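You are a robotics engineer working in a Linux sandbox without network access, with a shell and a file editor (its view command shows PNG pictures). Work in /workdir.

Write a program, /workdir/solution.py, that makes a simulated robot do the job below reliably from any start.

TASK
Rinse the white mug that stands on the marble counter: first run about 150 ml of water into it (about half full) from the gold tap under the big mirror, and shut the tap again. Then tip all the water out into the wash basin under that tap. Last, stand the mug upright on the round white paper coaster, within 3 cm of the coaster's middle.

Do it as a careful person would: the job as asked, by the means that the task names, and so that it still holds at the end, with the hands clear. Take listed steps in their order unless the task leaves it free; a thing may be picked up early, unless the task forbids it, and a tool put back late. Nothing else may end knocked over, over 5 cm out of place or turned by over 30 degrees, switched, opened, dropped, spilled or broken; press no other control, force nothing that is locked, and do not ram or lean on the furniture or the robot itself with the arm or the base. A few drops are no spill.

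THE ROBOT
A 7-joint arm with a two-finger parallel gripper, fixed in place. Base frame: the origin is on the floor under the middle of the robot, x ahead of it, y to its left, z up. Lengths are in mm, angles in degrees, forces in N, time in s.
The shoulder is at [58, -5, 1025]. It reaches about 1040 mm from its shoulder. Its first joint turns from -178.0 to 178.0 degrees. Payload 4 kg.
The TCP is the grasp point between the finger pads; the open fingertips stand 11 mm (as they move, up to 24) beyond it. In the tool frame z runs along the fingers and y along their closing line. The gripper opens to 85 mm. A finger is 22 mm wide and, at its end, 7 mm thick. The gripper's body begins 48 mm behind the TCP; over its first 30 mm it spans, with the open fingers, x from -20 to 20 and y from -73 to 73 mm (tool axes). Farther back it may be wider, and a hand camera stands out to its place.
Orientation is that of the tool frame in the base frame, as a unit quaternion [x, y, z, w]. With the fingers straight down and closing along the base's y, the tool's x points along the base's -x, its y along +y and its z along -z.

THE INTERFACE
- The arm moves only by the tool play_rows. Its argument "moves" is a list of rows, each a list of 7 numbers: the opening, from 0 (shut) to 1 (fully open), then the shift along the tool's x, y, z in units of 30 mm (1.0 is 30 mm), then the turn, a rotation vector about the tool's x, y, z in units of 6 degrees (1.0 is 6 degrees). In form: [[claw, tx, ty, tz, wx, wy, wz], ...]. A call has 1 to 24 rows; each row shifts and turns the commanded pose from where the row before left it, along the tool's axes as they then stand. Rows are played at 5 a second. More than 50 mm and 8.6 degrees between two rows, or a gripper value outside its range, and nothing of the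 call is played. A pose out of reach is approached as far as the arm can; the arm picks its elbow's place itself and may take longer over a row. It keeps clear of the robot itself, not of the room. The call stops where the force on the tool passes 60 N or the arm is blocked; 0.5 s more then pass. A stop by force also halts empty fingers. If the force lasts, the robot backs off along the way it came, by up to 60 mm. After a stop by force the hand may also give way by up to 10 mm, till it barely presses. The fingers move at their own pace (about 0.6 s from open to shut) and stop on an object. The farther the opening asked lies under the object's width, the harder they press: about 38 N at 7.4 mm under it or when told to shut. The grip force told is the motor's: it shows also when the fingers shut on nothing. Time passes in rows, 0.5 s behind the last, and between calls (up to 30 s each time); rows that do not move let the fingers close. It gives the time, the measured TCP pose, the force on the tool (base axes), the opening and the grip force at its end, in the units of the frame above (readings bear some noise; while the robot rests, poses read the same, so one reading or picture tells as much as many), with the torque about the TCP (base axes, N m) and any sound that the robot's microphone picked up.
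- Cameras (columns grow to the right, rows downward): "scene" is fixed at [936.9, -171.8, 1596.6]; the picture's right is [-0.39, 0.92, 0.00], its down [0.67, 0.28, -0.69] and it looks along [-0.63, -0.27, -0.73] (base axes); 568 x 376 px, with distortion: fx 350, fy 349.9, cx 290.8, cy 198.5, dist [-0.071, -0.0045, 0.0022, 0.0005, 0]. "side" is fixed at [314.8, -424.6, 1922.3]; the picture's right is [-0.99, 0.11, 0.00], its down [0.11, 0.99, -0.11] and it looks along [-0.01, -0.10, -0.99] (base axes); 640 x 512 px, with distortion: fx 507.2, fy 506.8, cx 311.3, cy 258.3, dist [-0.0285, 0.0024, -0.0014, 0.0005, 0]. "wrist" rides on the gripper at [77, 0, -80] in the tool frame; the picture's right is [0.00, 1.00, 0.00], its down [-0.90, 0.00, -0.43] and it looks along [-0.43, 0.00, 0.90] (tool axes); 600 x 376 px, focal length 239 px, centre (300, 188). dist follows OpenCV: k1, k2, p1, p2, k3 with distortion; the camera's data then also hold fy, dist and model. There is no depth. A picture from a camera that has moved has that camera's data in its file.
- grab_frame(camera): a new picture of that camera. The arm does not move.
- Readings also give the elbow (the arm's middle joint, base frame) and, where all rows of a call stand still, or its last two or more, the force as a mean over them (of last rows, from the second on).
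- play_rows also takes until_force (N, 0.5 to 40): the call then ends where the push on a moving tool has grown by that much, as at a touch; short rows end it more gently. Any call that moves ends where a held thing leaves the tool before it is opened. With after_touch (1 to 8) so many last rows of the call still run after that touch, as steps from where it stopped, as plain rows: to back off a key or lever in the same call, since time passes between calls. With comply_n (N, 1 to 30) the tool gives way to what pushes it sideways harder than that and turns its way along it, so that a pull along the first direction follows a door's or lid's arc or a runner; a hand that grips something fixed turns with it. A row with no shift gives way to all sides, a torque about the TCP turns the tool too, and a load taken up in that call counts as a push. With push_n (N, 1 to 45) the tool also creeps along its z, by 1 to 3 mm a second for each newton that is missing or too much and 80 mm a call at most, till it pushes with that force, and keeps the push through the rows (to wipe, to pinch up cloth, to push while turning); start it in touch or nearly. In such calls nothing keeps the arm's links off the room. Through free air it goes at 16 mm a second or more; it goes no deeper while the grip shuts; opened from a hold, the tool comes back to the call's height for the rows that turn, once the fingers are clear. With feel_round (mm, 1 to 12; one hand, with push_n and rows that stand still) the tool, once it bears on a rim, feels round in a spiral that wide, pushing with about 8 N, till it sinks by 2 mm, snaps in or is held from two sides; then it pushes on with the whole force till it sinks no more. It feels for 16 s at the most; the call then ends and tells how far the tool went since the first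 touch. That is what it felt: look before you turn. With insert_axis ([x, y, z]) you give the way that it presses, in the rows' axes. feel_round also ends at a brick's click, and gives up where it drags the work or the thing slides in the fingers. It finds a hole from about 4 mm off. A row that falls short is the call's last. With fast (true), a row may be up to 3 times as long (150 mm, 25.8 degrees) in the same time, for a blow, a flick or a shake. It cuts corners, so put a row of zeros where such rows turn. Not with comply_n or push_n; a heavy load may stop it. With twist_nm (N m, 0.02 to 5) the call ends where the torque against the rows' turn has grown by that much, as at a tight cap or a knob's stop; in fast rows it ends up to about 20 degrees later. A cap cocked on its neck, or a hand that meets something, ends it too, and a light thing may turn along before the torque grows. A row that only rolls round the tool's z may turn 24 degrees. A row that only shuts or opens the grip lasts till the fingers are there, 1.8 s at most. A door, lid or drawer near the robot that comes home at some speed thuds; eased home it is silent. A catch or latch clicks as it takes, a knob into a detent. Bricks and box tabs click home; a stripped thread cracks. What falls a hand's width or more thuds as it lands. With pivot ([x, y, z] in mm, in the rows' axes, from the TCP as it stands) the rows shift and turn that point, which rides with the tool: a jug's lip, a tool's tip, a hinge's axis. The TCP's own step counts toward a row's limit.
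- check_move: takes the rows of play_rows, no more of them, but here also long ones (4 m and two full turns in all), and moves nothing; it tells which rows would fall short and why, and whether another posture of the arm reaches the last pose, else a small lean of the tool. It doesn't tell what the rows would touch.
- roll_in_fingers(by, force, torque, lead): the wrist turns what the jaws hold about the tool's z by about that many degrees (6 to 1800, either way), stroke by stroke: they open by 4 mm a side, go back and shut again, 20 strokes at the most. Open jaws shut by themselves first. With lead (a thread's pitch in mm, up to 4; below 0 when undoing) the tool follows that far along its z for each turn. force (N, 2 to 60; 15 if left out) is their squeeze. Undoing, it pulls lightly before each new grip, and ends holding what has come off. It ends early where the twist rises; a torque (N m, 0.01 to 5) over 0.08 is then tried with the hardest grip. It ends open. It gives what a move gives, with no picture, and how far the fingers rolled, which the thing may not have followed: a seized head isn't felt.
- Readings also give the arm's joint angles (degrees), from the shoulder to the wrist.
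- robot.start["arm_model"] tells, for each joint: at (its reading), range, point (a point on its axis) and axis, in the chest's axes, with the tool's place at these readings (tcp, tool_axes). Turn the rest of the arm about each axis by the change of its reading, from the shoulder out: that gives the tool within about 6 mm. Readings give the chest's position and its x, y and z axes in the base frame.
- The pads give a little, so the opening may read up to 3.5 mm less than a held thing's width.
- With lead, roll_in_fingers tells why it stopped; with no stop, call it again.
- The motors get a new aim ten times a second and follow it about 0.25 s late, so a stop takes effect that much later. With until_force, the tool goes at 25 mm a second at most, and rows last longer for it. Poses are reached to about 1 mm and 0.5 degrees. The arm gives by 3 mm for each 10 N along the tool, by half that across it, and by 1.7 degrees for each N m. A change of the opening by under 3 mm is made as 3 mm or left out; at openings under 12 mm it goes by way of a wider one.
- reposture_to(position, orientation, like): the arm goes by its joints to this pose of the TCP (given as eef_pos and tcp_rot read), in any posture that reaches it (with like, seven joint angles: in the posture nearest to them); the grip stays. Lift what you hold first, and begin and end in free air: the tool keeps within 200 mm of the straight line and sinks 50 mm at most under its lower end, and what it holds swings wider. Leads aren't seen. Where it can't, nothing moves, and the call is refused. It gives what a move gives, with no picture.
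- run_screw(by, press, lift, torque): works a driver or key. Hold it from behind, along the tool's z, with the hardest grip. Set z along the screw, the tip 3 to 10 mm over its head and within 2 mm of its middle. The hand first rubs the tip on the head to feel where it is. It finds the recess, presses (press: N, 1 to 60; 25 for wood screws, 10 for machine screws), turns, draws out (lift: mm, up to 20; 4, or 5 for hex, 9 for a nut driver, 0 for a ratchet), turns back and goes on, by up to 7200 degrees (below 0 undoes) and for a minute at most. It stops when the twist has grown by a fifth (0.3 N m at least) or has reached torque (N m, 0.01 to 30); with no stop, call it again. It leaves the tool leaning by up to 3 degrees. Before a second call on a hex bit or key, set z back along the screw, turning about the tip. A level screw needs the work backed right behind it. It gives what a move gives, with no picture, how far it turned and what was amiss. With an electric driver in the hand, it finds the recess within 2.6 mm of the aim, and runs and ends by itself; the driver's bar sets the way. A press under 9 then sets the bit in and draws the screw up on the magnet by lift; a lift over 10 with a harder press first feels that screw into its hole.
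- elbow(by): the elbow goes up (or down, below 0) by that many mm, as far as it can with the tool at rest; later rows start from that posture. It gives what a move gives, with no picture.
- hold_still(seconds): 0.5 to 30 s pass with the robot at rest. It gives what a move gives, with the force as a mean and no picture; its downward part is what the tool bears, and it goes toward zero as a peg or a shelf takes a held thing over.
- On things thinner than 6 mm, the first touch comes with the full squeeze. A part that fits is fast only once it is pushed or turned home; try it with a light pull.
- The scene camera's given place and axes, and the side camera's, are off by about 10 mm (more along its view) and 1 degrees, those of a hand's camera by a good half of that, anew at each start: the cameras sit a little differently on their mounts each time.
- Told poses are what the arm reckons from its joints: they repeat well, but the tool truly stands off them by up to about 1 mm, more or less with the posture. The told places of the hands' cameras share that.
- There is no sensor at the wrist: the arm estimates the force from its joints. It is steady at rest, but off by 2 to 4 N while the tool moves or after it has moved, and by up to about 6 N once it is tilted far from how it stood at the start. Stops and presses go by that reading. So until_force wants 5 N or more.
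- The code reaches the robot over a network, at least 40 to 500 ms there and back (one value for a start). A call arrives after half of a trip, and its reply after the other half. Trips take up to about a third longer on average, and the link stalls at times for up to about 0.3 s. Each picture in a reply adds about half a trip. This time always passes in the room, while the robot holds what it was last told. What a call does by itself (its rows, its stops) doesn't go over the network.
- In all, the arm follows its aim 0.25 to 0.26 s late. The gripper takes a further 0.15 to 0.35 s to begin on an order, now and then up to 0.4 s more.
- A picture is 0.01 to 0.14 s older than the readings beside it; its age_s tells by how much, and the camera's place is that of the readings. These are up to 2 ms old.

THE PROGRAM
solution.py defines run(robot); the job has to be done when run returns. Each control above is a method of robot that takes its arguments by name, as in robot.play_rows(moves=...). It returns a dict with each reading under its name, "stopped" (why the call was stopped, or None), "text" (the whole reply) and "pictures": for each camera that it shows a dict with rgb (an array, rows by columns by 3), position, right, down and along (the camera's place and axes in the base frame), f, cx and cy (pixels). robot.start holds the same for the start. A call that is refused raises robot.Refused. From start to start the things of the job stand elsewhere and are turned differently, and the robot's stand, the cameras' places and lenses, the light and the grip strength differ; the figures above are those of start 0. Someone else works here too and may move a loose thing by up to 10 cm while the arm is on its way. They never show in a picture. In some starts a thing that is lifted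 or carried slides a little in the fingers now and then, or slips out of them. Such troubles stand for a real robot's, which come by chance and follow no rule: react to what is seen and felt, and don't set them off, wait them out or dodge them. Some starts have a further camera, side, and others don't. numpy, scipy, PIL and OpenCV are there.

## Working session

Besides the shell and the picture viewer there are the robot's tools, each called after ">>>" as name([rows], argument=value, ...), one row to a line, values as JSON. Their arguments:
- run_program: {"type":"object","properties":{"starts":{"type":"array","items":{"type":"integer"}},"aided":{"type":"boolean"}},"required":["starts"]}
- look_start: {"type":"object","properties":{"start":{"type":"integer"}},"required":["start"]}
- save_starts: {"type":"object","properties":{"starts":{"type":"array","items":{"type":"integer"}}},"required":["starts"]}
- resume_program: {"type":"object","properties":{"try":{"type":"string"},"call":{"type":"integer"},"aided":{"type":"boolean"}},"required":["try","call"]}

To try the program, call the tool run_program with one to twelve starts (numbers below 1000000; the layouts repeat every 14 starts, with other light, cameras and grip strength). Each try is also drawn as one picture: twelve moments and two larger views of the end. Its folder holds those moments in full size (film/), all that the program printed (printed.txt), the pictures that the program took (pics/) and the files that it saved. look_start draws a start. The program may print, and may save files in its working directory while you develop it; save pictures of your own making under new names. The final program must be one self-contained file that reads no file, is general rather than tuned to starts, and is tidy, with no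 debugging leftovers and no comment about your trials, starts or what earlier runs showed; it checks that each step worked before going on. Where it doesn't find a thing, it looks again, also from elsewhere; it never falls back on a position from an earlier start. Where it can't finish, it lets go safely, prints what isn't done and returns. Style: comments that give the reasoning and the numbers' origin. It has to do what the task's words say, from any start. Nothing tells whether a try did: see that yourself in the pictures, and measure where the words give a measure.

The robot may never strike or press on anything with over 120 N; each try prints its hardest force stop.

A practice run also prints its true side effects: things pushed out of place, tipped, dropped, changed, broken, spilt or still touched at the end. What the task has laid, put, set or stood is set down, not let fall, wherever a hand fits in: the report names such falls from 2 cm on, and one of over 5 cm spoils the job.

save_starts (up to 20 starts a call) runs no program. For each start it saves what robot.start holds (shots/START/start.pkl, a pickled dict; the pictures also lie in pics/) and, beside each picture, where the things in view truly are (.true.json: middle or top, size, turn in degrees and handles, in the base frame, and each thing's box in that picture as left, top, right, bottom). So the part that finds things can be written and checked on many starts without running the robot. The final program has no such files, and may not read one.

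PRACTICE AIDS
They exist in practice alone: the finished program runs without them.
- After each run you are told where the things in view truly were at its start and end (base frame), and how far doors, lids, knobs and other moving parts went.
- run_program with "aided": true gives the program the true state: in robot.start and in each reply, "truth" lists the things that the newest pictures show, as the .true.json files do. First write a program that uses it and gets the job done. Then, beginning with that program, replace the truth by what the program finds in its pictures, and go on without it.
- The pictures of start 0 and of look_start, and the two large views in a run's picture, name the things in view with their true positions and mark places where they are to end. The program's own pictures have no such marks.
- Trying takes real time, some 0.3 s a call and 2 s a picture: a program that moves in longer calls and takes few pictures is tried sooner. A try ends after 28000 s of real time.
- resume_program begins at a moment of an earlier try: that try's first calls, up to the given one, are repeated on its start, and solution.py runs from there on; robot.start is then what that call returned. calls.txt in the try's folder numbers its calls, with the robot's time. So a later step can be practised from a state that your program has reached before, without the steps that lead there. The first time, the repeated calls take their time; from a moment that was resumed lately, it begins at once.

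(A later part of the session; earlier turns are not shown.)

```bash
cd /workdir; cat dev/p7_job.py | sed -n 1,330p
```

```text
# ---------------------------------------------------------------- places and grips

# The fingers dip by 45 degrees: they take the mug by its sides, the handle
# passes under the palm, and the camera looks straight into the mug. The rim is
# 24 mm above the TCP and 3 mm beyond it, which leaves 5 mm to the palm.
DIP = 45.0
MUG_AXES = hand_pose(np.zeros(3), 0, DIP).R.T  # in the tool frame
RIM_IN_HAND = MUG_AXES @ [3.0, 0.0, 24.0]
# Pointing along the counter and a little toward the mirror, the hand fits
# lengthwise into the basin and passes in front of the spout.
ALONG = 160.0
TRAVEL = 1100.0  # the TCP's height for swings: 50 mm of sinking still clear the spout
CARRY = 35.0     # a carried mug's foot over the counter: as much as it can slide in the fingers
# The drinking glasses, 88 mm high, stand left of this; there the mug is carried over them.
GLASSES_X, OVER_GLASSES = -600.0, 105.0
PARK = np.array([-55.0, -120.0, FLOOR + MUG_HEIGHT])  # the rim, with the foot clear of drain and stream
STAGE = np.array([-55.0, -135.0, 880.0])  # the TCP where the mug has room to be turned every way

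# Points on the open hand (tool frame): fingertips, body, camera and wrist.
HAND_POINTS = np.vstack([lattice([-11, 11], [-50, 50], [12]), lattice([-20, 20], [-73, 73], [-48, -78]),
                         lattice([60, 95], [-45, 0, 45], [-80]),
                         *(ring(-z * UP, 48, 8) for z in range(130, 331, 40))])
# What the hand sweeps through as it comes and closes: fingertips, their links, body and camera.
HAND_BOXES = np.array([(-11, 11, *y, -200, z) for side in (-1, 1)
                       for y, z in ((sorted((39 * side, 50 * side)), 12), (sorted((39 * side, 73 * side)), -15))]
                      + [(-20, 95, -73, 73, -200, -48)])

BASIN_VIEW = hand_pose((0, -200, 1150), 90, 60)
KNOB_VIEW = hand_pose((130, -60, 1080), 90, 50)
STREAM_VIEW = hand_pose((120, -70, 980), 140, 35)
# The first two of these cover the counter between them; the others see behind things.
COUNTER_VIEWS = [hand_pose(p, azimuth, 52) for p, azimuth in (
    ((-130, -170, TRAVEL), 155), ((-380, -170, TRAVEL), 155),
    ((-480, -300, TRAVEL), 140), ((-280, -330, TRAVEL), 135))]
BASIN_VIEWS = [hand_pose((x, y, TRAVEL), azimuth, dip) for x, y, azimuth, dip in (
    (190, -190, 140, 55), (20, -130, 130, 62), (0, -300, 100, 55), (-210, -200, 80, 62))]


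def clearance(points, boxes=SOLIDS):
    """The least distance of some points from some boxes; negative inside one."""
    outside = np.maximum(boxes[:, 0::2] - points[:, None], points[:, None] - boxes[:, 1::2])
    return (np.linalg.norm(np.maximum(outside, 0), axis=2) + np.minimum(outside.max(2), 0)).min()


def square(centre, half):
    return (centre[0] - half, centre[0] + half, centre[1] - half, centre[1] + half)


def at_height(pose, z):
    return Pose([*pose.p[:2], z], pose.R)


def hand_for(rim, azimuth, dip=DIP, held=RIM_IN_HAND):
    """The hand's pose that has the held mug's rim at a place."""
    hand = hand_pose(rim, azimuth, dip)
    return hand.shifted(-hand.R @ held)


def mug_in_hand(hand, held=RIM_IN_HAND):
    """The held mug's frame: origin in the rim's middle, z along its axis."""
    return hand @ Pose(held, MUG_AXES)


def between(a, b, count):
    """Poses at even steps from one to another, as the arm goes."""
    return [Pose(a.p + (b.p - a.p) * s, a.R @ turn_by(a.turn_to(b) * s)) for s in np.linspace(0, 1, count)]


def all_grips():
    """The hand's poses, in the mug's frame, that take it across its body near
    either end and stay off the handle. They are as deep as the usual grip."""
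    ends = (UNMOVED, Pose(-MUG_HEIGHT * UP, turn_by([180, 0, 0])))
    grips = [end @ hand_pose(-26.5 * UP, azimuth, dip, roll).back(6) for end in ends
             for azimuth in range(0, 360, 15) for dip in (0, 33, 45, 67, 90) for roll in (0, 180)[:1 + (dip < 90)]]
    return [grip for grip in grips if clearance(grip.inner(HANDLE), HAND_BOXES) > 2]


def rests():
    """Where to put a mug that the usual grip cannot take, and the cost of what is then left to do."""
    for turn, cost in ((10, 0), (40, 30), (90, 150), (150, 150)):  # best with its handle toward the hand
        yield from ((Pose(PARK, turn_z(ALONG + 180 + by)), cost) for by in (-turn, turn))
    # If it cannot be stood up in one move, on its side, best with its mouth toward the hand.
    # The handle then droops by 25 degrees; from any other angle it rolls there.
    for azimuth, far in ((0, 0), (20, 0), (180, 160)):
        for roll, cost in ((115, 250), (-115, 300), (70, 330), (-70, 380), (20, 400)):
            yield hand_pose([-20, -130, FLOOR + MUG_WIDTH / 2], azimuth, 0, roll).back(-MUG_HEIGHT / 2), cost + far
    # Failing that, still upside down, but turned so that it can be laid on its side next.
    yield Pose([*PARK[:2], FLOOR], turn_z(90) @ turn_by([180, 0, 0])), 700


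def way_in(hand):
    """The empty hand's stops on its way to a grip."""
    return [Pose([STAGE[0], -200, TRAVEL], hand.R), hand.back(130), hand]


def way_over(hand, goal):
    """The hand's stops with the mug: over the plug or the glasses to the stage, round, and down."""
    lifted = hand.shifted((OVER_GLASSES if hand.p[0] < GLASSES_X else 40) * UP)
    return [lifted, Pose([*STAGE[:2], lifted.p[2]], hand.R), Pose(STAGE, hand.R),
            Pose(STAGE, goal.R), goal.shifted(40 * UP)]


# ---------------------------------------------------------------- the job

class Job:
    def __init__(self, robot):
        self.robot, self.arm = robot, Arm(robot)
        self.rim = None      # where the standing mug was last seen
        self.handle = None   # its handle's azimuth; in the hand, from the fingers' azimuth
        self.held = None     # the rim in the tool frame, while the mug is in the hand
        self.coaster = None
        self.knob = 0.0      # how far the knob is turned
        self.tap_open = False
        self.water = 0.0     # ml in the mug

    # ------------------------------------------------------------ looking round

    def rise(self):
        """Up to the height for swings, from under the spout by way of its front."""
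        arm, pose = self.arm, self.arm.pose
        if pose.p[2] < TRAVEL - 25:
            if abs(pose.p[0] - STREAM[0]) < 170 and pose.p[1] > -110 and pose.p[2] < 950:
                arm.go(Pose([pose.p[0], -110, max(pose.p[2], 810)], pose.R))
            # Rising turns the last joint by up to 50 degrees, so it is rolled away from its limit.
            roll = arm.reading['joint angles'][6]
            arm.go(Pose([pose.p[0], min(pose.p[1], -200), TRAVEL], pose.R).turned(roll - np.clip(roll, -110, 110)))

    def view_from(self, pose):
        self.rise()
        self.arm.swing(pose)
        return self.arm.look()

    def find_room(self):
        """Find the washstand in the first pictures, then fit it from close by."""
        arm = self.arm
        arm.room = arm.mount = UNMOVED
        scores = [basin_scores(View(picture, measured(self.robot.start) if name == 'wrist' else None))
                  for name, picture in self.robot.start['pictures'].items()]
        lookout = np.array([*measured(self.robot.start).p[:2], 1190.0])
        arm.go(at_height(arm.pose, lookout[2]))
        for aside in (0, 60, -60, None):
            room, lead = rough_room(scores)
            if lead > 1.0 or aside is None:  # one fitting more than any rival has
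                arm.room = room
                arm.swing(BASIN_VIEW)
                views = [arm.picture()]
                scores.append(basin_scores(views[0]))
                room, mount, share = fit_room(views, rough_room(scores[-1:])[0], UNMOVED)
                if share > 0.55:  # a true fit matches about 0.8, the rest being hidden or glaring
                    break
            if aside is None:
                raise Trouble('the basin was not found')
            # Turning on the spot is safe wherever the furniture is.
            arm.room = UNMOVED
            arm.swing(hand_pose(lookout, azimuth_of(lookout) + aside, 50))
            scores.append(basin_scores(arm.picture()))
        arm.room, arm.mount = room, mount
        for pose in (*COUNTER_VIEWS[:2], KNOB_VIEW):
            arm.swing(pose)
            views.append(arm.picture())
        arm.room, arm.mount, share = fit_room(views, room, mount)
        if share < 0.55:
            raise Trouble('the pictures of the washstand do not agree')
        for view in views:
            rim = find_mug(arm.look(view), COUNTER_AREA, COUNTER)
            self.rim = self.rim if rim is None else rim

    def search_mug(self):
        """If the mug is lost, shut the tap, find the mug and stand it up if need be."""
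        for _ in range(4):
            if self.rim is not None or self.held is not None:
                return
            regions = [(COUNTER_VIEWS, COUNTER_AREA, COUNTER), (BASIN_VIEWS, BASIN_AREA, FLOOR)]
            if self.arm.pose.p[0] > OPENING[0]:
                regions.reverse()
            self.shut_tap()
            for poses, area, ground in regions:
                views = [self.view_from(pose) for pose in poses]
                mug = find_body(views, area, ground)
                if mug:
                    break
            else:
                raise Trouble('the mug was not found')
            if mug.R[2, 2] > np.cos(np.radians(8)):
                self.rim = np.array([*mug.p[:2], ground + MUG_HEIGHT])
            else:
                self.stand_up(mug, views, ground)
        raise Trouble('the mug could not be stood up')

    def search_coaster(self):
        """If the coaster's place isn't known, look for it with the mug out of the way."""
        if self.coaster is not None:
            return
        if self.held is not None or self.rim[2] > COUNTER:
            self.take()
            self.park()
        for pose in COUNTER_VIEWS:
            self.coaster = find_coaster(self.view_from(pose), COUNTER_AREA)
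            if self.coaster is not None:
                return
        raise Trouble('the coaster was not found')

    def see_mug(self):
        """Look at the standing mug again. Returns the view and how far the mug has moved."""
        view, before = self.arm.look(), self.rim
        self.rim = find_mug(view, square(before, 130), before[2] - MUG_HEIGHT)
        if self.rim is None:
            raise Trouble('the mug is not where it was')
        return view, np.linalg.norm(self.rim - before)

    def see_held(self):
        """Measure where the mug now sits in the fingers; returns the view."""
        view = self.arm.look()
        rim = find_held_rim(view, mug_in_hand(view.tool, self.held))
        if rim is not None:
            self.held = view.tool.inner(rim)
        return view

    # ------------------------------------------------------------ taking and setting down

    def strain(self, way, wrist_up=True, points=HAND_POINTS):
        """How bad the worst pose on a way of the hand is: 0 if it keeps 15 mm from
        the solids and the joints have room, and over 120 if it would touch."""
        elbow, twist, bend, roll = np.array([posture(self.arm.room @ hand, wrist_up)[3:] for hand in way]).T
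        roll = np.degrees(np.unwrap(np.radians(roll)))  # the last joint cannot turn right round
        cost = 3 * max(0, 35 - min(elbow), max(elbow) - 132) + 10 * max(0, *(abs(roll) - 160), *(abs(bend) - 112))
        if not wrist_up:  # a straight wrist spins the joints on both its sides
            cost += 4 * max(0, 20 - min(bend), *(abs(twist) - 140))
        return cost + 8 * max(0, 15 - clearance(np.vstack([hand.outer(points) for hand in way])))

    def best_azimuth(self, rim, choices):
        """The least awkward way for the fingers to point at a mug there, and its cost."""
        costs = [self.strain([hand_for(rim, azimuth).back(by) for by in (0, 60, 120)]) + abs(wrap(azimuth - ALONG))
                 for azimuth in choices]
        return choices[np.argmin(costs)], min(costs)

    def hover(self, wish):
        """A pose, pointing about as wished, from which the camera sees the mug from above."""
        poses = {azimuth: hand_for(self.rim, azimuth).back(120).shifted(80 * UP) for azimuth in range(90, 221, 10)}
        return poses[min(poses, key=lambda azimuth: abs(azimuth - wish) + self.strain(
            [at_height(poses[azimuth], z) for z in np.linspace(poses[azimuth].p[2], TRAVEL, 5)]))]

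    def inspect(self):
        """Find the standing mug's exact place and its handle."""
        arm, hover = self.arm, self.hover(ALONG)
        if not arm.is_at(hover, 160, 40) or not arm.wrist_up:
            self.rise()
            # In this posture the wrist has the room to roll the mug over later.
            arm.swing(at_height(hover, TRAVEL), wrist_up=True)
        views = []
        for aside in (0, -25, 25, 0):
            arm.go(self.hover(ALONG + aside))
            view, moved = self.see_mug()
            views = views + [view] if moved < 5 else [view]
            self.handle, clear = find_handle(views, Pose(self.rim, np.eye(3)))
            if clear and moved < 15:
                return

    def take(self):
        """Pick the mug up, unless it is in the hand already."""
        arm = self.arm
        if self.held is not None:
            return
        for _ in range(2):
            self.inspect()
            # Within 25 degrees the handle stays under the palm and clear of the fingers.
            azimuth, cost = self.best_azimuth(self.rim, self.handle + np.arange(155, 206, 5))
            if cost < 120 and abs(wrap(azimuth - ALONG)) < 50:
                break
            self.turn_mug()
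        else:
            raise Trouble('the hand has no room at the mug')

        # Someone may move the mug while the hand comes. At both of these distances the
        # fingertips are still above the rim, and it has to stand still from look to look.
        distance = 110
        for _ in range(8):
            arm.go(hand_for(self.rim, azimuth).back(distance))
            _, moved = self.see_mug()
            if moved > 15:
                raise Trouble('the mug was moved')
            if moved < 2.5 and distance == 70:
                break
            distance = 70 if moved < 4 else 110
        else:
            raise Trouble('the mug does not stand still')

        missing = arm.feel(hand_for(self.rim, azimuth), 8)
        rim = find_held_rim(arm.look(), mug_in_hand(arm.pose))
        self.close_on_mug(missing < 5 and rim is not None and np.linalg.norm(rim - self.rim) < 7)
        self.held, self.handle = arm.pose.inner(self.rim), wrap(self.handle - azimuth)
        self.carry(arm.pose.shifted(CARRY * UP), step=12)

    def close_on_mug(self, in_place):
        """Grip, if the mug is in place; draw back unless the fingers then read its width."""
        if in_place:
            self.arm.grip(0.0)
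        if abs(self.arm.width - MUG_WIDTH) > 3.5:  # the pads give by up to that much
            self.let_go()
            raise Trouble('the mug did not come between the fingers')

    def let_go(self):
        self.arm.grip(1.0)
        self.arm.go(self.arm.pose.back(110), step=25)

    def carry(self, *poses, step=30, turn=6):
        """Move with the mug, gently enough for the water, and notice if it is lost."""
        try:
            self.arm.go(*poses, step=step, turn=turn)
        finally:
            self.check_held()

    def check_held(self):
        if self.arm.width < MUG_WIDTH - 20:
            self.rim = self.held = None
            self.arm.grip(1.0)
            raise Trouble('the mug slipped out of the fingers')

    def holding(self, rim, azimuth=ALONG, dip=DIP):
        return hand_for(rim, azimuth, dip, self.held)

    def lower(self, hand):
        """Bring the hand down to about this pose, until the mug is felt to rest."""
        self.carry(hand.shifted(12 * UP), step=20)
        # The force reading is only good for 5 N, so a light touch counts only at the right height.
        for force in (6, 6, 10):
            if self.arm.feel(hand.shifted(-8 * UP), force) < 11:
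                break
```

```bash
cd /workdir; cat dev/p7_job.py | sed -n 330,645p
```

```text
                break
        self.check_held()

    def set_down(self, rim, azimuth):
        """Stand the mug at a place and draw back. Returns a last view into it and the rim's place in that."""
        self.carry(self.holding(rim + CARRY * UP, azimuth))
        view = self.see_held()
        self.lower(self.holding(rim, azimuth))
        self.rim, seen = np.array([*self.arm.pose.outer(self.held)[:2], rim[2]]), view.tool.outer(self.held)
        self.held, self.handle = None, self.handle + azimuth
        self.let_go()
        return view, seen

    def way_to(self, rim):
        """The hand's stops on the way to a place of the rim on the counter or in the
        basin: low over the counter, down at the basin's end and along its front."""
        here = self.arm.pose.outer(self.held)
        edge, low = np.array([-190, -140, COUNTER + MUG_HEIGHT + CARRY]), np.array([-110, -140, 820.0])
        over_counter, to_counter = here[0] < edge[0] - 10 and here[2] > COUNTER + 60, rim[2] > COUNTER + 60
        way = []
        if here[0] < GLASSES_X:
            way += [[x, here[1], COUNTER + MUG_HEIGHT + OVER_GLASSES] for x in (here[0], GLASSES_X + 120)]
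        if over_counter and not to_counter:
            way += [edge, low]
        elif to_counter and not over_counter and here[2] < edge[2] - 15:
            way += [[*here[:2], max(here[2], low[2])], low, edge]
        if not to_counter and max(here[0], rim[0]) > STREAM[0] + 40:
            way.append([max(here[0], rim[0]), *low[1:]])  # round the stream and the spout
        return [self.holding(np.array(stop, float)) for stop in way]

    def park(self):
        """Stand the mug in the basin, and note the water that shows in it."""
        if self.held is not None:
            self.carry(*self.way_to(PARK), self.holding(PARK + CARRY * UP))
            self.water = find_water(*self.set_down(PARK, ALONG)) or self.water

    def bring(self, rim):
        """Carry the mug to a place over the basin. If it has slid toward the
        fingertips on the way, stand it down and take it afresh."""
        for _ in range(3):
            self.take()
            self.carry(*self.way_to(rim), self.holding(rim))
            view = self.see_held()
            if np.linalg.norm(self.held - RIM_IN_HAND) < 11 and self.arm.width > MUG_WIDTH - 3.5:
                return view
            self.park()
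        raise Trouble('the mug keeps sliding in the fingers')

    # ------------------------------------------------------------ a mug that fell or stands awkwardly

    def plan_move(self, mug):
        """The grip and the mug's new place that are least awkward for the whole move."""
        choices = []
        for grip in all_grips():
            hand = mug @ grip
            if hand.R[2, 2] > -0.45:  # flatter fingers bring the wrist down on the counter
                continue
            top, near, _ = way_in(hand)
            there = self.strain([*between(top, near, 4), hand.back(60), hand, hand.shifted(40 * UP)], False)
            if there > 120:
                continue
            # A grip that the hand is lined up for is kept, unless another is clearly better.
            there += 60 * (1 + hand.R[2, 2]) - 40 * self.arm.is_at(near, 40, 12)
            points = np.vstack([HAND_POINTS, grip.inner(BODY), grip.inner(HANDLE[::4])])
            for rest, cost in rests():
                goal = rest @ grip
                turn = np.linalg.norm(hand.turn_to(goal))
                # Beyond 170 degrees it is unsure which way round the hand goes.
                if goal.R[2, 2] < -0.45 and turn < 170 and turn + np.linalg.norm(goal.p - hand.p) > 30:
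                    _, aside, before, after, above = way_over(hand, goal)
                    over = max(self.strain([aside, *between(before, after, 9), above], False, points),
                               self.strain([goal, goal.back(110)], False))
                    if over < 120:
                        choices.append((there + over + 60 * (1 + goal.R[2, 2]) + turn / 5 + cost, grip, rest))
        if not choices:
            raise Trouble('the hand has no room at the mug')
        return min(choices, key=lambda choice: choice[0])[1:]

    def move_mug(self, mug, see):
        """Take the mug, which is given by its frame, and put it down handier in the
        basin. `see` finds the frame anew from where the hand is."""
        arm = self.arm
        for looks in range(4):
            grip, rest = self.plan_move(mug)
            top, near, hand = way_in(mug @ grip)
            if looks and arm.is_at(near, 40, 20):
                break
            self.rise()
            arm.swing(top, wrist_up=False)
            arm.go(near)
            mug = see(mug)
        else:
            raise Trouble('the pictures of the mug do not agree')
        self.rim = None
        arm.go(near, hand.back(60))
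        # The fingertips stand 11 mm beyond the TCP, so they pass the widest part even 4 mm short.
        self.close_on_mug(arm.feel(hand, 8) < 4)
        try:
            self.carry(*way_over(hand, rest @ grip), turn=8)
            self.lower(rest @ grip)
        except Trouble:
            if arm.claw == 0:  # still held: straight down until it rests
                arm.feel(at_height(arm.pose, FLOOR + 30), 10)
                self.let_go()
            raise
        self.let_go()
        if rest.R[2, 2] > 0.9:
            self.rim = rest.p

    def turn_mug(self):
        """Move the standing mug to where the usual grip can take it."""
        def see(mug):
            self.see_mug()
            return Pose(self.rim, mug.R)

        self.move_mug(Pose(self.rim, turn_z(self.handle)), see)

    def stand_up(self, mug, views, ground):
        """Right the mug that these views show to have fallen."""
        def see(mug):
            views.extend(2 * [self.arm.look()])  # the near view counts double
            mug = find_body(views, square(mug.outer(-MUG_HEIGHT / 2 * UP), 40), ground)
            if mug is None:
                raise Trouble('the mug does not lie where it seemed to')
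            return mug.turned(find_handle(views, mug)[0])

        self.water = 0.0
        self.move_mug(mug.turned(find_handle(views, mug)[0]), see)

    # ------------------------------------------------------------ the tap

    def turn_knob(self, angle, twist):
        """Turn the knob to an angle, or until the twist shows its stop, and
        tell whether water then runs."""
        arm = self.arm

        def on_knob(turned):
            return hand_pose(KNOB, 90 + turned, 50).back(3)

        self.park()
        self.rise()
        arm.swing(hand_pose(KNOB_VIEW.p, 90 + self.knob, 50), wrist_up=False)
        arm.claw = 0.8  # 68 mm: enough for the knob, and clear of the spout's foot
        arm.go(on_knob(self.knob).back(150), on_knob(self.knob).back(45))
        if arm.feel(on_knob(self.knob), 10) < 6:
            arm.grip(0.4)
            if 45 < arm.width < 58:
                self.tap_open = True
                arm.play([on_knob(angle)], 10, 3, twist_nm=twist)
                self.knob = max(wrap(azimuth_of(arm.pose.R[:, 2]) - 90), 0.0)
        arm.grip(0.8)
        arm.go(arm.pose.back(150), Pose(KNOB_VIEW.p, arm.pose.R))
        arm.grip(1.0)
        arm.swing(at_height(STREAM_VIEW, TRAVEL), wrist_up=True)
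        arm.go(STREAM_VIEW)
        return stream_contrast(arm.look()) > 0.035  # a stream gives 0.1 or more, the grain 0.01

    def open_tap(self):
        # 20 degrees give about 14 ml/s: ten seconds for the mug, so that the
        # link's delays cost only a few ml.
        if self.knob < 10 and not self.turn_knob(20, 1.0) and self.knob < 10:
            raise Trouble('the tap did not open')

    def shut_tap(self):
        # Aim 5 degrees past the stop: the arm and the pads give before the twist is felt.
        if self.tap_open and (self.turn_knob(-5, 0.6) or self.knob > 3):
            raise Trouble('the tap still runs')
        self.tap_open = False

    # ------------------------------------------------------------ water in, water out

    def fill(self):
        """Hold the mug in the stream until it has about the ml asked for, and shut the tap."""
        self.search_mug()
        if self.water < WATER - 25:
            self.open_tap()
            beside = STREAM - 90 * heading(ALONG) + 822 * UP
            view = self.bring(beside)
            self.water = find_water(view, view.tool.outer(self.held))
            if self.water < WATER - 25:
                self.water += self.catch_water(beside, WATER - self.water)
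            self.park()
            if self.water < WATER - 25:
                raise Trouble('the mug has too little water')
        self.shut_tap()
        if self.water > WATER + 35:
            self.tip_out()
            raise Trouble('the mug had too much water')

    def catch_water(self, beside, wanted):
        """Tilt the mug back, so that the camera over it stays dry, and move it into
        the stream. The weight's growth tells the flow. Returns the ml caught."""
        arm = self.arm
        outside, inside = (self.holding(rim, dip=22) for rim in (beside, beside + 78 * heading(ALONG)))
        self.carry(outside)
        self.carry(inside)
        # The stream meets the mouth 0.8 s before that call ends. It will leave it
        # 0.4 s into the next move, which begins after the link's delay.
        began, delay, flow = arm.reading['t'] - 0.8, 0.3, 14.0
        times, weights = [], []
        while True:
            caught = flow * (arm.reading['t'] + delay + 0.4 - began)
            left = (wanted - caught) / flow
            if left < (0.5 + delay) / 2:
                break
            seconds, before = 1.0 if left > 2.6 else max(left - delay, 0.5), arm.reading['t']
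            arm.rest(seconds)
            self.check_held()
            delay = (delay + arm.reading['t'] - before - seconds) / 2
            times.append(arm.reading['t'] - seconds / 2)
            weights.append(-arm.reading['mean force'][2] / 9.81e-3)
            if len(times) >= 4:
                flow = np.median(np.diff(weights) / np.diff(times))
                if flow < 3:
                    caught = 0.0
                    break
        arm.play([outside], 30, 6)  # at once, whatever the elbow does
        self.carry(self.holding(beside))
        return caught

    def tip_out(self):
        """Roll the hand over the middle of the basin until the mug leans by 113 degrees.

        Rolling first and lowering the wrist later lets the water run over the rim
        ahead of the finger, and keeps the camera above it.
        """
        for _ in range(3):
            self.bring(np.array([-60.0, -130.0, 850.0]))
            poses = [hand_pose(self.arm.pose.p, ALONG, dip, roll)
                     for dip, roll in ((DIP, 0), (43, 60), (35, 105), (25, 132), (18, 155))]
            self.carry(poses[1], turn=7)
            self.carry(*poses[2:], turn=4)
            self.arm.rest(2.5)  # for the last drops
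            self.carry(*poses[-2::-1], turn=8)
            view = self.see_held()
            self.water = find_water(view, view.tool.outer(self.held))
            if self.water == 0:
                return
        raise Trouble('water is left in the mug')

    def rinse(self):
        self.fill()
        self.search_coaster()  # while the hand is free and the mug is off the counter
        self.tip_out()

    # ------------------------------------------------------------ the coaster

    def place(self):
        """Stand the mug on the coaster and see that it is there."""
        self.search_mug()
        self.search_coaster()
        self.take()
        # The mug hides the counter for 100 mm ahead, so the last look is from 150 mm.
        distance = 200
        for _ in range(6):
            azimuth, _ = self.best_azimuth(self.coaster + MUG_HEIGHT * UP, np.arange(120, 200, 5.0))
            ahead = self.coaster + (MUG_HEIGHT + CARRY) * UP - distance * heading(azimuth)
            ahead[1] = max(ahead[1], FRONT_Y + 45)  # never carry it out over the floor
            self.carry(*self.way_to(ahead), self.holding(ahead, azimuth))
            view, before = self.see_held(), self.coaster
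            view = without_mug(view, mug_in_hand(view.tool, self.held).turned(self.handle))
            self.coaster = find_coaster(view, square(before, 130))
            if self.coaster is None:
                raise Trouble('the coaster is not where it was')
            moved = np.linalg.norm(self.coaster - before)
            if moved < 7 and distance == 150:
                break
            distance = 150 if moved < 15 else 200
        self.set_down(self.coaster + MUG_HEIGHT * UP, azimuth)

        # From a slant, the coaster's near part shows around the mug's foot.
        for aside in (0, -25):
            self.arm.go(hand_for(self.rim - 170 * heading(azimuth + aside) + 75 * UP, azimuth + aside))
            view, _ = self.see_mug()
            self.coaster = find_coaster_under(without_mug(view, Pose(self.rim, turn_z(self.handle))), self.rim)
            if self.coaster is not None and np.linalg.norm((self.coaster - self.rim)[:2]) < 15:
                return self.rise()
        raise Trouble('the mug is not in the middle of the coaster')

    # ------------------------------------------------------------ when things go wrong

    def attempt(self, step, goes):
        for go in range(goes):
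            try:
                return step()
            except Trouble as trouble:
                if go == goes - 1:
                    raise
                print(f'Trying again, as {trouble}.')

    def leave_safe(self):
        """Stand the mug down, shut the tap and lift the hand, as far as each still works."""
        for step in (self.park, self.shut_tap, self.rise):
            try:
                self.attempt(step, 2)
            except (Trouble, self.robot.Refused) as trouble:
                print(f'Could not leave things safe: {trouble}.')


def run(robot):
    job = Job(robot)
    steps = [('find the washstand', job.find_room, 2), ('rinse the mug', job.rinse, 8),
             ('stand the mug on the coaster', job.place, 5)]
    for number, (_, step, goes) in enumerate(steps):
        try:
            job.attempt(step, goes)
        except (Trouble, robot.Refused) as trouble:
            print(f'Stopping, as {trouble}. Not done: ' + ', '.join(name for name, _, _ in steps[number:]) + '.')
            if number > 0:
                job.leave_safe()
            return
    print('The mug is rinsed and stands on the coaster.')
```

```bash
cd /workdir; cat dev/p6_arm.py dev/p5_things.py
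```

```text
# ---------------------------------------------------------------- the arm

class Trouble(Exception):
    """A step went wrong; another go may mend it."""


# Shoulder in the base frame, upper arm, forearm and wrist to TCP, from the arm's model.
SHOULDER = np.array([58.0, -5.0, 1025.0])
UPPER_ARM, FOREARM, HAND = 420.8, 314.3, 309.5


def posture(tool, wrist_up):
    """Joint angles for a tool pose (base frame), with the elbow at its highest.
    Two postures of the wrist give each pose; `wrist_up` has joint 6 negative."""
    reach = tool.back(HAND).p - SHOULDER
    elbow = np.arccos(np.clip((reach @ reach - UPPER_ARM ** 2 - FOREARM ** 2) / (2 * UPPER_ARM * FOREARM), -1, 1))
    lean = (np.arctan2(np.hypot(*reach[:2]), reach[2])
            - np.arctan2(FOREARM * np.sin(elbow), UPPER_ARM + FOREARM * np.cos(elbow)))
    swing, lean, elbow = azimuth_of(reach), np.degrees(lean), np.degrees(elbow)
    wrist = (turn_z(swing) @ turn_by([0, lean + elbow, 0])).T @ tool.R @ turn_z(180)
    twist, bend, roll = Rotation.from_matrix(wrist).as_euler('ZYZ', degrees=True)
    if wrist_up:
        twist, bend, roll = wrap(twist + 180), -bend, wrap(roll + 180)
    return [float(angle) for angle in (swing, lean, 0, elbow, -twist, bend, -roll)]


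def measured(reading):
    return Pose(reading['eef_pos'], Rotation.from_quat(reading['tcp_rot']).as_matrix())


class Arm:
    """Moves and looks in the room's frame.

    Rows are steps from the pose last commanded, so that pose is kept in `aim`.
    """

    def __init__(self, robot):
        self.robot, self.reading = robot, robot.start
        self.room = self.mount = UNMOVED
        self.claw = 1.0
        self.aim = measured(self.reading)

    @property
    def pose(self):
        return self.room.inverse() @ measured(self.reading)

    @property
    def width(self):
        return self.reading['gripper_width']

    @property
    def wrist_up(self):
        return self.reading['joint angles'][5] < 0

    def rows_to(self, targets, step, turn):
        rows, at = [], self.aim
        for target in targets:
            goal = self.room @ target
            shift, spin = goal.p - at.p, at.turn_to(goal)
            count = int(max(1, np.ceil(np.linalg.norm(shift) / step), np.ceil(np.linalg.norm(spin) / turn)))
            for i in range(count):
                axes = at.R @ turn_by(spin * i / count)
                rows.append([float(v) for v in (self.claw, *(shift / count @ axes / 30), *(spin / count / 6))])
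            at = goal
        return rows

    def play(self, targets, step, turn, **stop):
        """Go straight from pose to pose, at most `step` mm and `turn` degrees
        a row. Returns why the arm stopped early, or None."""
        # Two still rows let the lagging arm arrive before it is read or takes a picture.
        rows = self.rows_to(targets, step, turn) + [[self.claw, 0, 0, 0, 0, 0, 0]] * (0 if stop else 2)
        self.aim = self.room @ targets[-1]
        for i in range(0, len(rows), 24):
            self.reading = self.robot.play_rows(moves=rows[i:i + 24], **stop)
            if self.reading['stopped']:
                break
        # After a stop, or further off than the arm's own 1 mm and its sag, the aim is where it is.
        if self.reading['stopped'] or not self.is_at(targets[-1], 3, 2):
            self.aim = measured(self.reading)
        return self.reading['stopped']

    def is_at(self, target, distance, angle):
        pose = self.pose
        return np.linalg.norm(pose.p - target.p) < distance and np.linalg.norm(pose.turn_to(target)) < angle

    def go(self, *targets, step=45, turn=8):
        """A move through free air, which has to arrive."""
        # Rows let the elbow drift sideways and down, toward the counter.
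        if abs(self.reading['joint angles'][2]) > 20:
            self.reading = self.robot.elbow(by=300)
        stopped = self.play(targets, step, turn)
        if not stopped and not self.is_at(targets[-1], 3, 2) and self.is_at(targets[-1], 15, 6):
            stopped = self.play(targets[-1:], step, turn)
        if stopped or not self.is_at(targets[-1], 4, 3):
            raise Trouble(stopped or 'a pose was out of reach')

    def feel(self, target, force):
        """A slow move that ends at a touch. Returns the mm left to the target."""
        self.play([target], 10, 4, until_force=force)
        return np.linalg.norm(self.pose.p - target.p)

    def swing(self, target, wrist_up=None):
        """Go by the joints into a known posture. The tool may sink 50 mm
        on the way, so both ends have to be high."""
        goal = self.room @ target
        if wrist_up is None:
            wrist_up = self.wrist_up
        try:
            self.reading = self.robot.reposture_to(
                position=goal.p.tolist(), orientation=Rotation.from_matrix(goal.R).as_quat().tolist(),
                like=posture(goal, wrist_up))
        except self.robot.Refused:
            self.go(target)
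            return
        self.aim = goal
        if self.reading['stopped'] or not self.is_at(target, 4, 3):
            self.aim = measured(self.reading)
            raise Trouble(self.reading['stopped'] or 'a pose was out of reach')

    def grip(self, claw):
        self.claw = claw
        self.reading = self.robot.play_rows(moves=[[claw, 0, 0, 0, 0, 0, 0]])

    def rest(self, seconds):
        self.reading = self.robot.hold_still(seconds=float(seconds))

    def picture(self):
        """A wrist view in the base frame, with the camera where it is told to be."""
        return View(self.robot.grab_frame(camera='wrist')['pictures']['wrist'], measured(self.reading))

    def look(self, view=None):
        """A wrist view in the room's frame, with the camera where it truly is."""
        view, inside = view or self.picture(), self.room.inverse()
        view.camera, view.tool = inside @ view.camera @ self.mount, inside @ view.tool
        return view


# ---------------------------------------------------------------- mug, coaster and water

STEP = 2.0  # mm per cell of the plans in which circles are sought


def handle_curve(grown, angles):
    """The handle is a band 14 mm wide and 8 mm thick, bent to about half an ellipse."""
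    a = np.radians(angles)
    return np.column_stack([OUTER + (33 + grown) * np.abs(np.sin(a)) ** 0.8, 0 * a, (31 + grown) * np.cos(a) - 46])


# Points on the mug in its own frame: origin in the rim's middle, z up its axis, x toward the handle.
BODY = np.vstack([ring(np.zeros(3), OUTER + 2, 16), ring(-MUG_HEIGHT * UP, OUTER - 1, 16)])
HANDLE = np.vstack([handle_curve(grown, np.linspace(0, 180, 13)) + [0, y, 0] for grown in (-4, 4) for y in (-7, 7)])


def cells(area, margin):
    return (np.arange(area[0] - margin, area[1] + margin, STEP),
            np.arange(area[2] - margin, area[3] + margin, STEP))


def ring_votes(plan, inner, outer, full, least, signed=True):
    """For each cell as a centre: the share of a circle where the plan's value at
    the outer radius exceeds the one at the inner radius by `full`. Hidden parts
    are left out, as long as the share `least` of the circle is in sight."""
    votes, seen = np.zeros_like(plan), np.zeros_like(plan)
    for way in heading(np.arange(0, 360, 12))[:, :2]:
        a, b = (cv2.warpAffine(plan, np.column_stack([np.eye(2), way * r / STEP]), plan.shape[::-1],
                               flags=cv2.INTER_LINEAR | cv2.WARP_INVERSE_MAP, borderValue=np.nan)
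                for r in (inner, outer))
        votes += np.nan_to_num(np.clip((b - a if signed else np.abs(b - a)) / full, -0.5, 1))
        seen += np.isfinite(b - a)
    return votes / np.maximum(seen, 30 * least)


def peaks(score, xs, ys, z, count=8):
    """The places of a score's highest local maxima, best first."""
    j, i = np.nonzero(score == maximum_filter(score, 5))
    order = np.argsort(-score[j, i])[:count]
    return [(np.array([xs[i[k]], ys[j[k]], z]), score[j[k], i[k]]) for k in order]


def fit_curves(view, curves, axes, reaches, masked=True):
    """Shift curves, each given as (points, kind of edge), along `axes` until they lie
    on edges. Returns the shift and the share of the points that match."""
    points, axes = np.vstack([curve for curve, _ in curves]), np.array(axes, float)
    x = np.zeros(len(axes))
    for reach in reaches:
        parts = []
        for curve, kind in curves:
            pixels = view.project(curve + x @ axes)
            across = left_normals(pixels)
            offset, contrast = view.edges(pixels, across, reach, kind, masked)
            parts.append((pixels + offset[:, None] * across, across, contrast > (0.015 if kind == 'warmth' else 0.03)))
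        found, across, seen = (np.concatenate(part) for part in zip(*parts))

        def misfit(x):
            return ((view.project(points + x @ axes) - found) * across).sum(1) * seen

        fit = least_squares(misfit, x, loss='cauchy', f_scale=max(0.6, reach / 4))
        x = fit.x
    return x @ axes, np.mean(seen & (np.abs(fit.fun) < reaches[-1] / 2))


LEVEL = np.eye(3)[:2]


def find_mug(view, area, ground):
    """The middle of the rim of the mug, standing on the given ground, or None.

    The rim is a light ring round a darker inside, and that inside is greyer
    than what lies around. Glasses have the marble's colour, and the coaster
    is as light inside as at its edge.
    """
    xs, ys = cells(area, 40)
    z = ground + MUG_HEIGHT
    score = ring_votes(view.plan(view.light, z, xs, ys), MOUTH - 4, MOUTH + 2, 0.1, 1.0)
    best, best_share = None, 0.6
    for centre, votes in peaks(score, xs, ys, z):
        if votes > 0.5:
            shift, share = fit_curves(view, [(ring(centre, MOUTH, 72), 'step')], LEVEL, (4, 2.5))
            centre = centre + shift
            greyer = view.around(view.warmth, centre, 50, 62) - view.around(view.warmth, centre, 16, 32)
            darker = view.around(view.light, centre, 38, 39) - view.around(view.light, centre, 16, 32)
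            if share > best_share and greyer > 0.04 and darker > 0.12:
                best, best_share = centre, share
    return best


def find_handle(views, mug):
    """The handle's azimuth about the axis of the mug's frame, and whether it clearly
    beats all others. Shadows and sheens are grey too, but only the handle has two sharp edges."""
    azimuths = np.arange(0, 360, 3.0)
    curves = np.array([mug.turned(azimuth).outer(handle_curve(0, np.linspace(20, 160, 21))) for azimuth in azimuths])
    votes = []
    for view in views:
        view = view.without(mug.outer(BODY), ring(DRAIN, 36))
        pixels = view.project(curves)
        across = left_normals(pixels) * view.focal / np.maximum(view.camera.inner(curves)[..., 2:], 1.0)  # 1 mm
        slope = np.hypot(*np.gradient(view.light)) + 1.5 * np.hypot(*np.gradient(view.warmth))
        edges = [np.fmax.reduce([view.sample(slope, pixels + side * by * across) for by in range(4, 13, 2)])
                 for side in (-1, 1)]
        warmth = view.sample(view.warmth, pixels)
        greyer = np.ma.median(np.ma.masked_invalid(warmth), 0).filled(np.nan) - warmth
        votes.append(np.clip(greyer / 0.2, -1, 1) * np.minimum(np.fmin(*edges) / 0.1, 1))
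    votes = np.hstack(votes)
    score = np.nansum(votes, 1) / np.maximum(np.isfinite(votes).sum(1), 9 * len(views))
    score = sum(np.roll(score, k) for k in range(-2, 3)) / 5
    best = azimuths[np.argmax(score)]
    return best, score[np.abs(wrap(azimuths - best)) > 40].max() < 0.65 * score.max() and score.max() > 0.25


def find_coaster(view, area):
    """The middle of the bare coaster, or None: a sharp-edged disc on the counter,
    greyer than the marble and, but for its print, no darker."""
    xs, ys = cells(area, 55)
    warmth, light = (view.plan(image, COUNTER, xs, ys) for image in (view.warmth, view.light))
    # The floor and the wooden box are far warmer or darker than marble; their edges don't count.
    marble = view.plan(view.warmth, COUNTER, *cells(COUNTER_AREA, -40))
    other = (np.abs(warmth - np.nanmedian(np.append(marble, 0.4))) > 0.25) | (ys < FRONT_Y + 6)[:, None]
    other = cv2.dilate(other.astype(np.uint8), np.ones((5, 5))) > 0
    warmth[other] = light[other] = np.nan
    score = (ring_votes(warmth, COASTER - 4, COASTER + 5, 0.04, 0.6)
             + ring_votes(light, COASTER - 1.5, COASTER + 3.5, 0.08, 0.6, signed=False)) / 2
    for centre, votes in peaks(score, xs, ys, COUNTER):
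        darker = view.around(view.light, centre, 56, 64) - view.around(view.light, centre, 10, 38)
        if votes > 0.72 and darker < 0.2:  # it gets about 0.9; glasses and shadows 0.6 at most
            return centre
    return None


def find_coaster_under(view, rim):
    """The middle of the coaster under the mug, or None. A third of its edge shows
    round the mug's foot; unlike a shadow's, that edge is sharp."""
    centres = rim - MUG_HEIGHT * UP + lattice(np.arange(-24.0, 25), np.arange(-24.0, 25), [0])
    inner, outer, beyond = (view.project(ring(np.zeros(3), COASTER + r, 72) + centres[:, None]) for r in (-2, 2, 5))
    a, b, c = (view.sample(view.light, pixels) for pixels in (inner, outer, beyond))
    greyer = view.sample(view.warmth, beyond) - view.sample(view.warmth, inner)
    votes = (np.clip((np.abs(b - a) - np.abs(c - b)) / 0.04, -0.5, 1) + np.clip(greyer / 0.03, -0.5, 1)) / 2
    votes = np.nansum(votes, 1) / np.maximum(np.isfinite(votes).sum(1), 22)
    return centres[np.argmax(votes)] if votes.max() > 0.8 else None


def find_held_rim(view, expected):
    """The middle of the rim of the mug between the fingers, or None.

    `expected` is the mug's frame, x pointing away from the palm. The near part of
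    the rim is in the hand's shadow. The rest is lighter than the inside, and
    greyer or lighter than what is behind it. Its apparent size gives its distance.
    """
    shifts = lattice(np.arange(-20, 21, 1.5), np.arange(-6, 7, 1.5), np.arange(-28, 9, 2.0)) @ expected.R.T
    inside, rim, outside = (view.project(expected.outer(arc(r, 115, -115, 36)) + shifts[:, None])
                            for r in (MOUTH - 2, MOUTH + 1.5, MOUTH + 5))

    def rim_over(image, other):
        return view.sample(image, rim, False) - view.sample(image, other, False)

    apart = np.maximum(rim_over(view.light, outside) / 0.15, -rim_over(view.warmth, outside) / 0.08)
    votes = np.nan_to_num(np.clip(np.minimum(rim_over(view.light, inside) / 0.15, apart), -0.5, 1)).mean(1)
    frame = expected.shifted(shifts[np.argmax(votes)])
    curves = [(arc(MOUTH, 70, -70, 40), 'step'),
              (arc(OUTER, 120, 80, 20), 'either'), (arc(OUTER, -80, -120, 20), 'either')]
    shift, share = fit_curves(view, [(frame.outer(points), kind) for points, kind in curves],
                              np.eye(3), (6, 4, 3), masked=False)
    return frame.p + shift if votes.max() > 0.4 and share > 0.55 else None


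def find_water(view, rim):
    """The ml of water in the upright mug, seen from above; 0 if none shows.
    Water is bluer than the dry wall, and its edge tells how deep it lies."""
    centres = rim + lattice(np.arange(-6, 7, 1.5), np.arange(-6, 7, 1.5), -np.arange(6, DEPTH - 4, 2.0))
    water, wall = (view.sample(view.warmth, view.project(ring(np.zeros(3), r) + centres[:, None]), False)
                   for r in (BORE - 1.5, BORE + 1.5))
    votes = np.nan_to_num(np.clip((wall - water) / 0.06, -0.5, 1)).mean(1)
    if votes.max() < 0.5:
        return 0.0
    centre = centres[np.argmax(votes)]
    shift, _ = fit_curves(view, [(ring(centre, BORE, 72), 'warmth')], np.eye(3), (3, 2), masked=False)
    return np.pi * BORE ** 2 * (DEPTH - (rim - centre - shift)[2]) / 1000


def stream_contrast(view):
    """How much bluer the bluest upright line under the spout is than both its sides."""
    pixels = view.project(line(STREAM + 918 * UP, STREAM + 870 * UP, 30))
    across = left_normals(pixels)[:, None] * np.arange(-13.0, 14.0)[:, None]
    warmth = view.sample(view.warmth, pixels[:, None] + across, False)
    return np.median(np.minimum(warmth[:, :-12], warmth[:, 12:]) - warmth[:, 6:-6], 0).max()


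def without_mug(view, mug):
    """The view less the mug, which is round and grey like the coaster."""
    return view.without(mug.outer(BODY), mug.outer(HANDLE))


# ---------------------------------------------------------------- a mug that has fallen

def body_votes(view, middles, axes, slack):
    """For bodies with these middles and axes: how well each matches the picture,
    give or take `slack` mm, and the share of its outline that is in sight."""
    radius, half, eye = MUG_WIDTH / 2, MUG_HEIGHT / 2, view.camera.p - middles
    along = (eye * axes).sum(1, keepdims=True)
    toward = eye - along * axes
    grazing = np.arccos(np.minimum(radius / np.linalg.norm(toward, axis=1, keepdims=True), 1))
    frames = np.stack([unit(toward), np.cross(axes, unit(toward)), axes], 1)

    def pixels(angles, r, z):
        local = np.stack(np.broadcast_arrays(r * np.cos(angles), r * np.sin(angles), z), -1)
        return view.project(middles[:, None] + local @ frames)

    # The outline has two straight sides and two arcs. Where the eye sees an
    # end's face, the arc is the far part of that circle.
    spread, parts = np.linspace(-0.85, 0.85, 8), []
    for end in (-1, 1):
        face = end * along > half
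        span = np.where(face, np.pi - grazing, grazing)
        parts += [np.broadcast_arrays(np.pi * face + spread * span, end, span),
                  np.broadcast_arrays(end * grazing, spread, grazing ** 2 / 1.3)]
    angles, heights, weights = (np.hstack(part) for part in zip(*parts))
    weights = weights / weights.sum(1, keepdims=True)
    inside, outside = (pixels(angles, radius + by, heights * (half + by)) for by in (-slack, slack))
    greyer = (view.sample(view.warmth, outside) - view.sample(view.warmth, inside)) / (0.08 + slack / 100)
    edge = np.abs(view.sample(view.light, outside) - view.sample(view.light, inside)) / 0.15
    outline = (0.7 * np.clip(greyer, -0.5, 1) + 0.3 * np.minimum(edge, 1)) * weights

    # A light ring round a darker inside tells the mouth from the foot.
    angles, near = np.radians(np.arange(0, 360, 22.5)), np.sign(along)
    rim, inside = (view.sample(view.light, pixels(angles, r, near * half)) for r in (MOUTH + 1.3, MOUTH - 1.5 - slack))
    mouth = np.nan_to_num(np.clip((rim - inside) / 0.25, -0.3, 1) - 0.3).mean(1, keepdims=True)
    facing = np.clip(2.5 * (np.abs(along) - half) / np.linalg.norm(eye, axis=1, keepdims=True) - 0.25, 0, 1)
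    mouth = facing * np.where(near > 0, mouth, -np.maximum(mouth, -0.1))
    return np.nansum(outline, 1) + 0.6 * mouth[:, 0], (np.isfinite(outline) * weights).sum(1)


def find_body(views, area, ground):
    """The frame of the mug, however it stands, leans or lies, or None; its x
    is arbitrary. One view leaves the tilt in doubt, so there have to be several."""
    def depth(axes):  # from the middle down to the lowest point
        return np.abs(axes[:, 2]) * MUG_HEIGHT / 2 + np.hypot(axes[:, 0], axes[:, 1]) * MUG_WIDTH / 2

    def votes_for(middles, axes, slack):
        votes, seen = np.sum([body_votes(view, middles, axes, slack) for view in views], 0)
        afloat = np.maximum(np.abs(middles[:, 2] - depth(axes) - ground - 2) - 3, 0)
        return votes / np.maximum(seen, 0.6 * len(views)) - 0.01 * afloat

    # The best places for each of 31 directions, with the mouth at either end...
    spots, guesses = lattice(np.arange(*area[:2], 9.0), np.arange(*area[2:], 9.0), [ground]), []
    for tilt, azimuths in ((0, [0]), (25, range(0, 360, 45)), (60, range(0, 360, 30)), (90, range(0, 180, 18))):
        for azimuth in azimuths:
            axes = np.tile(hand_pose(np.zeros(3), azimuth, tilt - 90).R[:, 2], (len(spots), 1))
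            middles = spots + depth(axes)[:, None] * UP
            best = np.argsort(-votes_for(middles, axes, 8))[:2]
            guesses += [np.hstack([middles[best], end * axes[best]]) for end in (-1, 1)]
    # ...are shaken less and less, and fewer and fewer of them are kept.
    guesses, random = np.vstack(guesses), np.random.default_rng(0)
    for slack, keep in ((6, 120), (5, 120), (4, 60), (3, 30), (2.5, 15), (2, 8), (2, 4), (2, 2), (2, 1)):
        count = max(40, 1200 // len(guesses))
        shake = np.outer(np.linspace(0, slack, count), np.repeat([0.8, 0.025], 3))
        tries = (guesses[:, None] + shake * random.normal(size=(len(guesses), count, 6))).reshape(-1, 6)
        tries[:, 3:] = unit(tries[:, 3:])
        votes = votes_for(tries[:, :3], tries[:, 3:], slack).reshape(-1, count)
        best = np.argsort(-votes.max(1))[:keep]
        guesses = tries[best * count + votes[best].argmax(1)]
    middle, axis = guesses[0, :3], guesses[0, 3:]
    mug = hand_pose(middle, azimuth_of(axis), -np.degrees(np.arcsin(axis[2]))).back(-MUG_HEIGHT / 2)
    DEBUG.append(votes.max())
    return mug if votes.max() > 0.7 else None  # the mug gets 0.9 or more, a glass 0.55


DEBUG = []
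```

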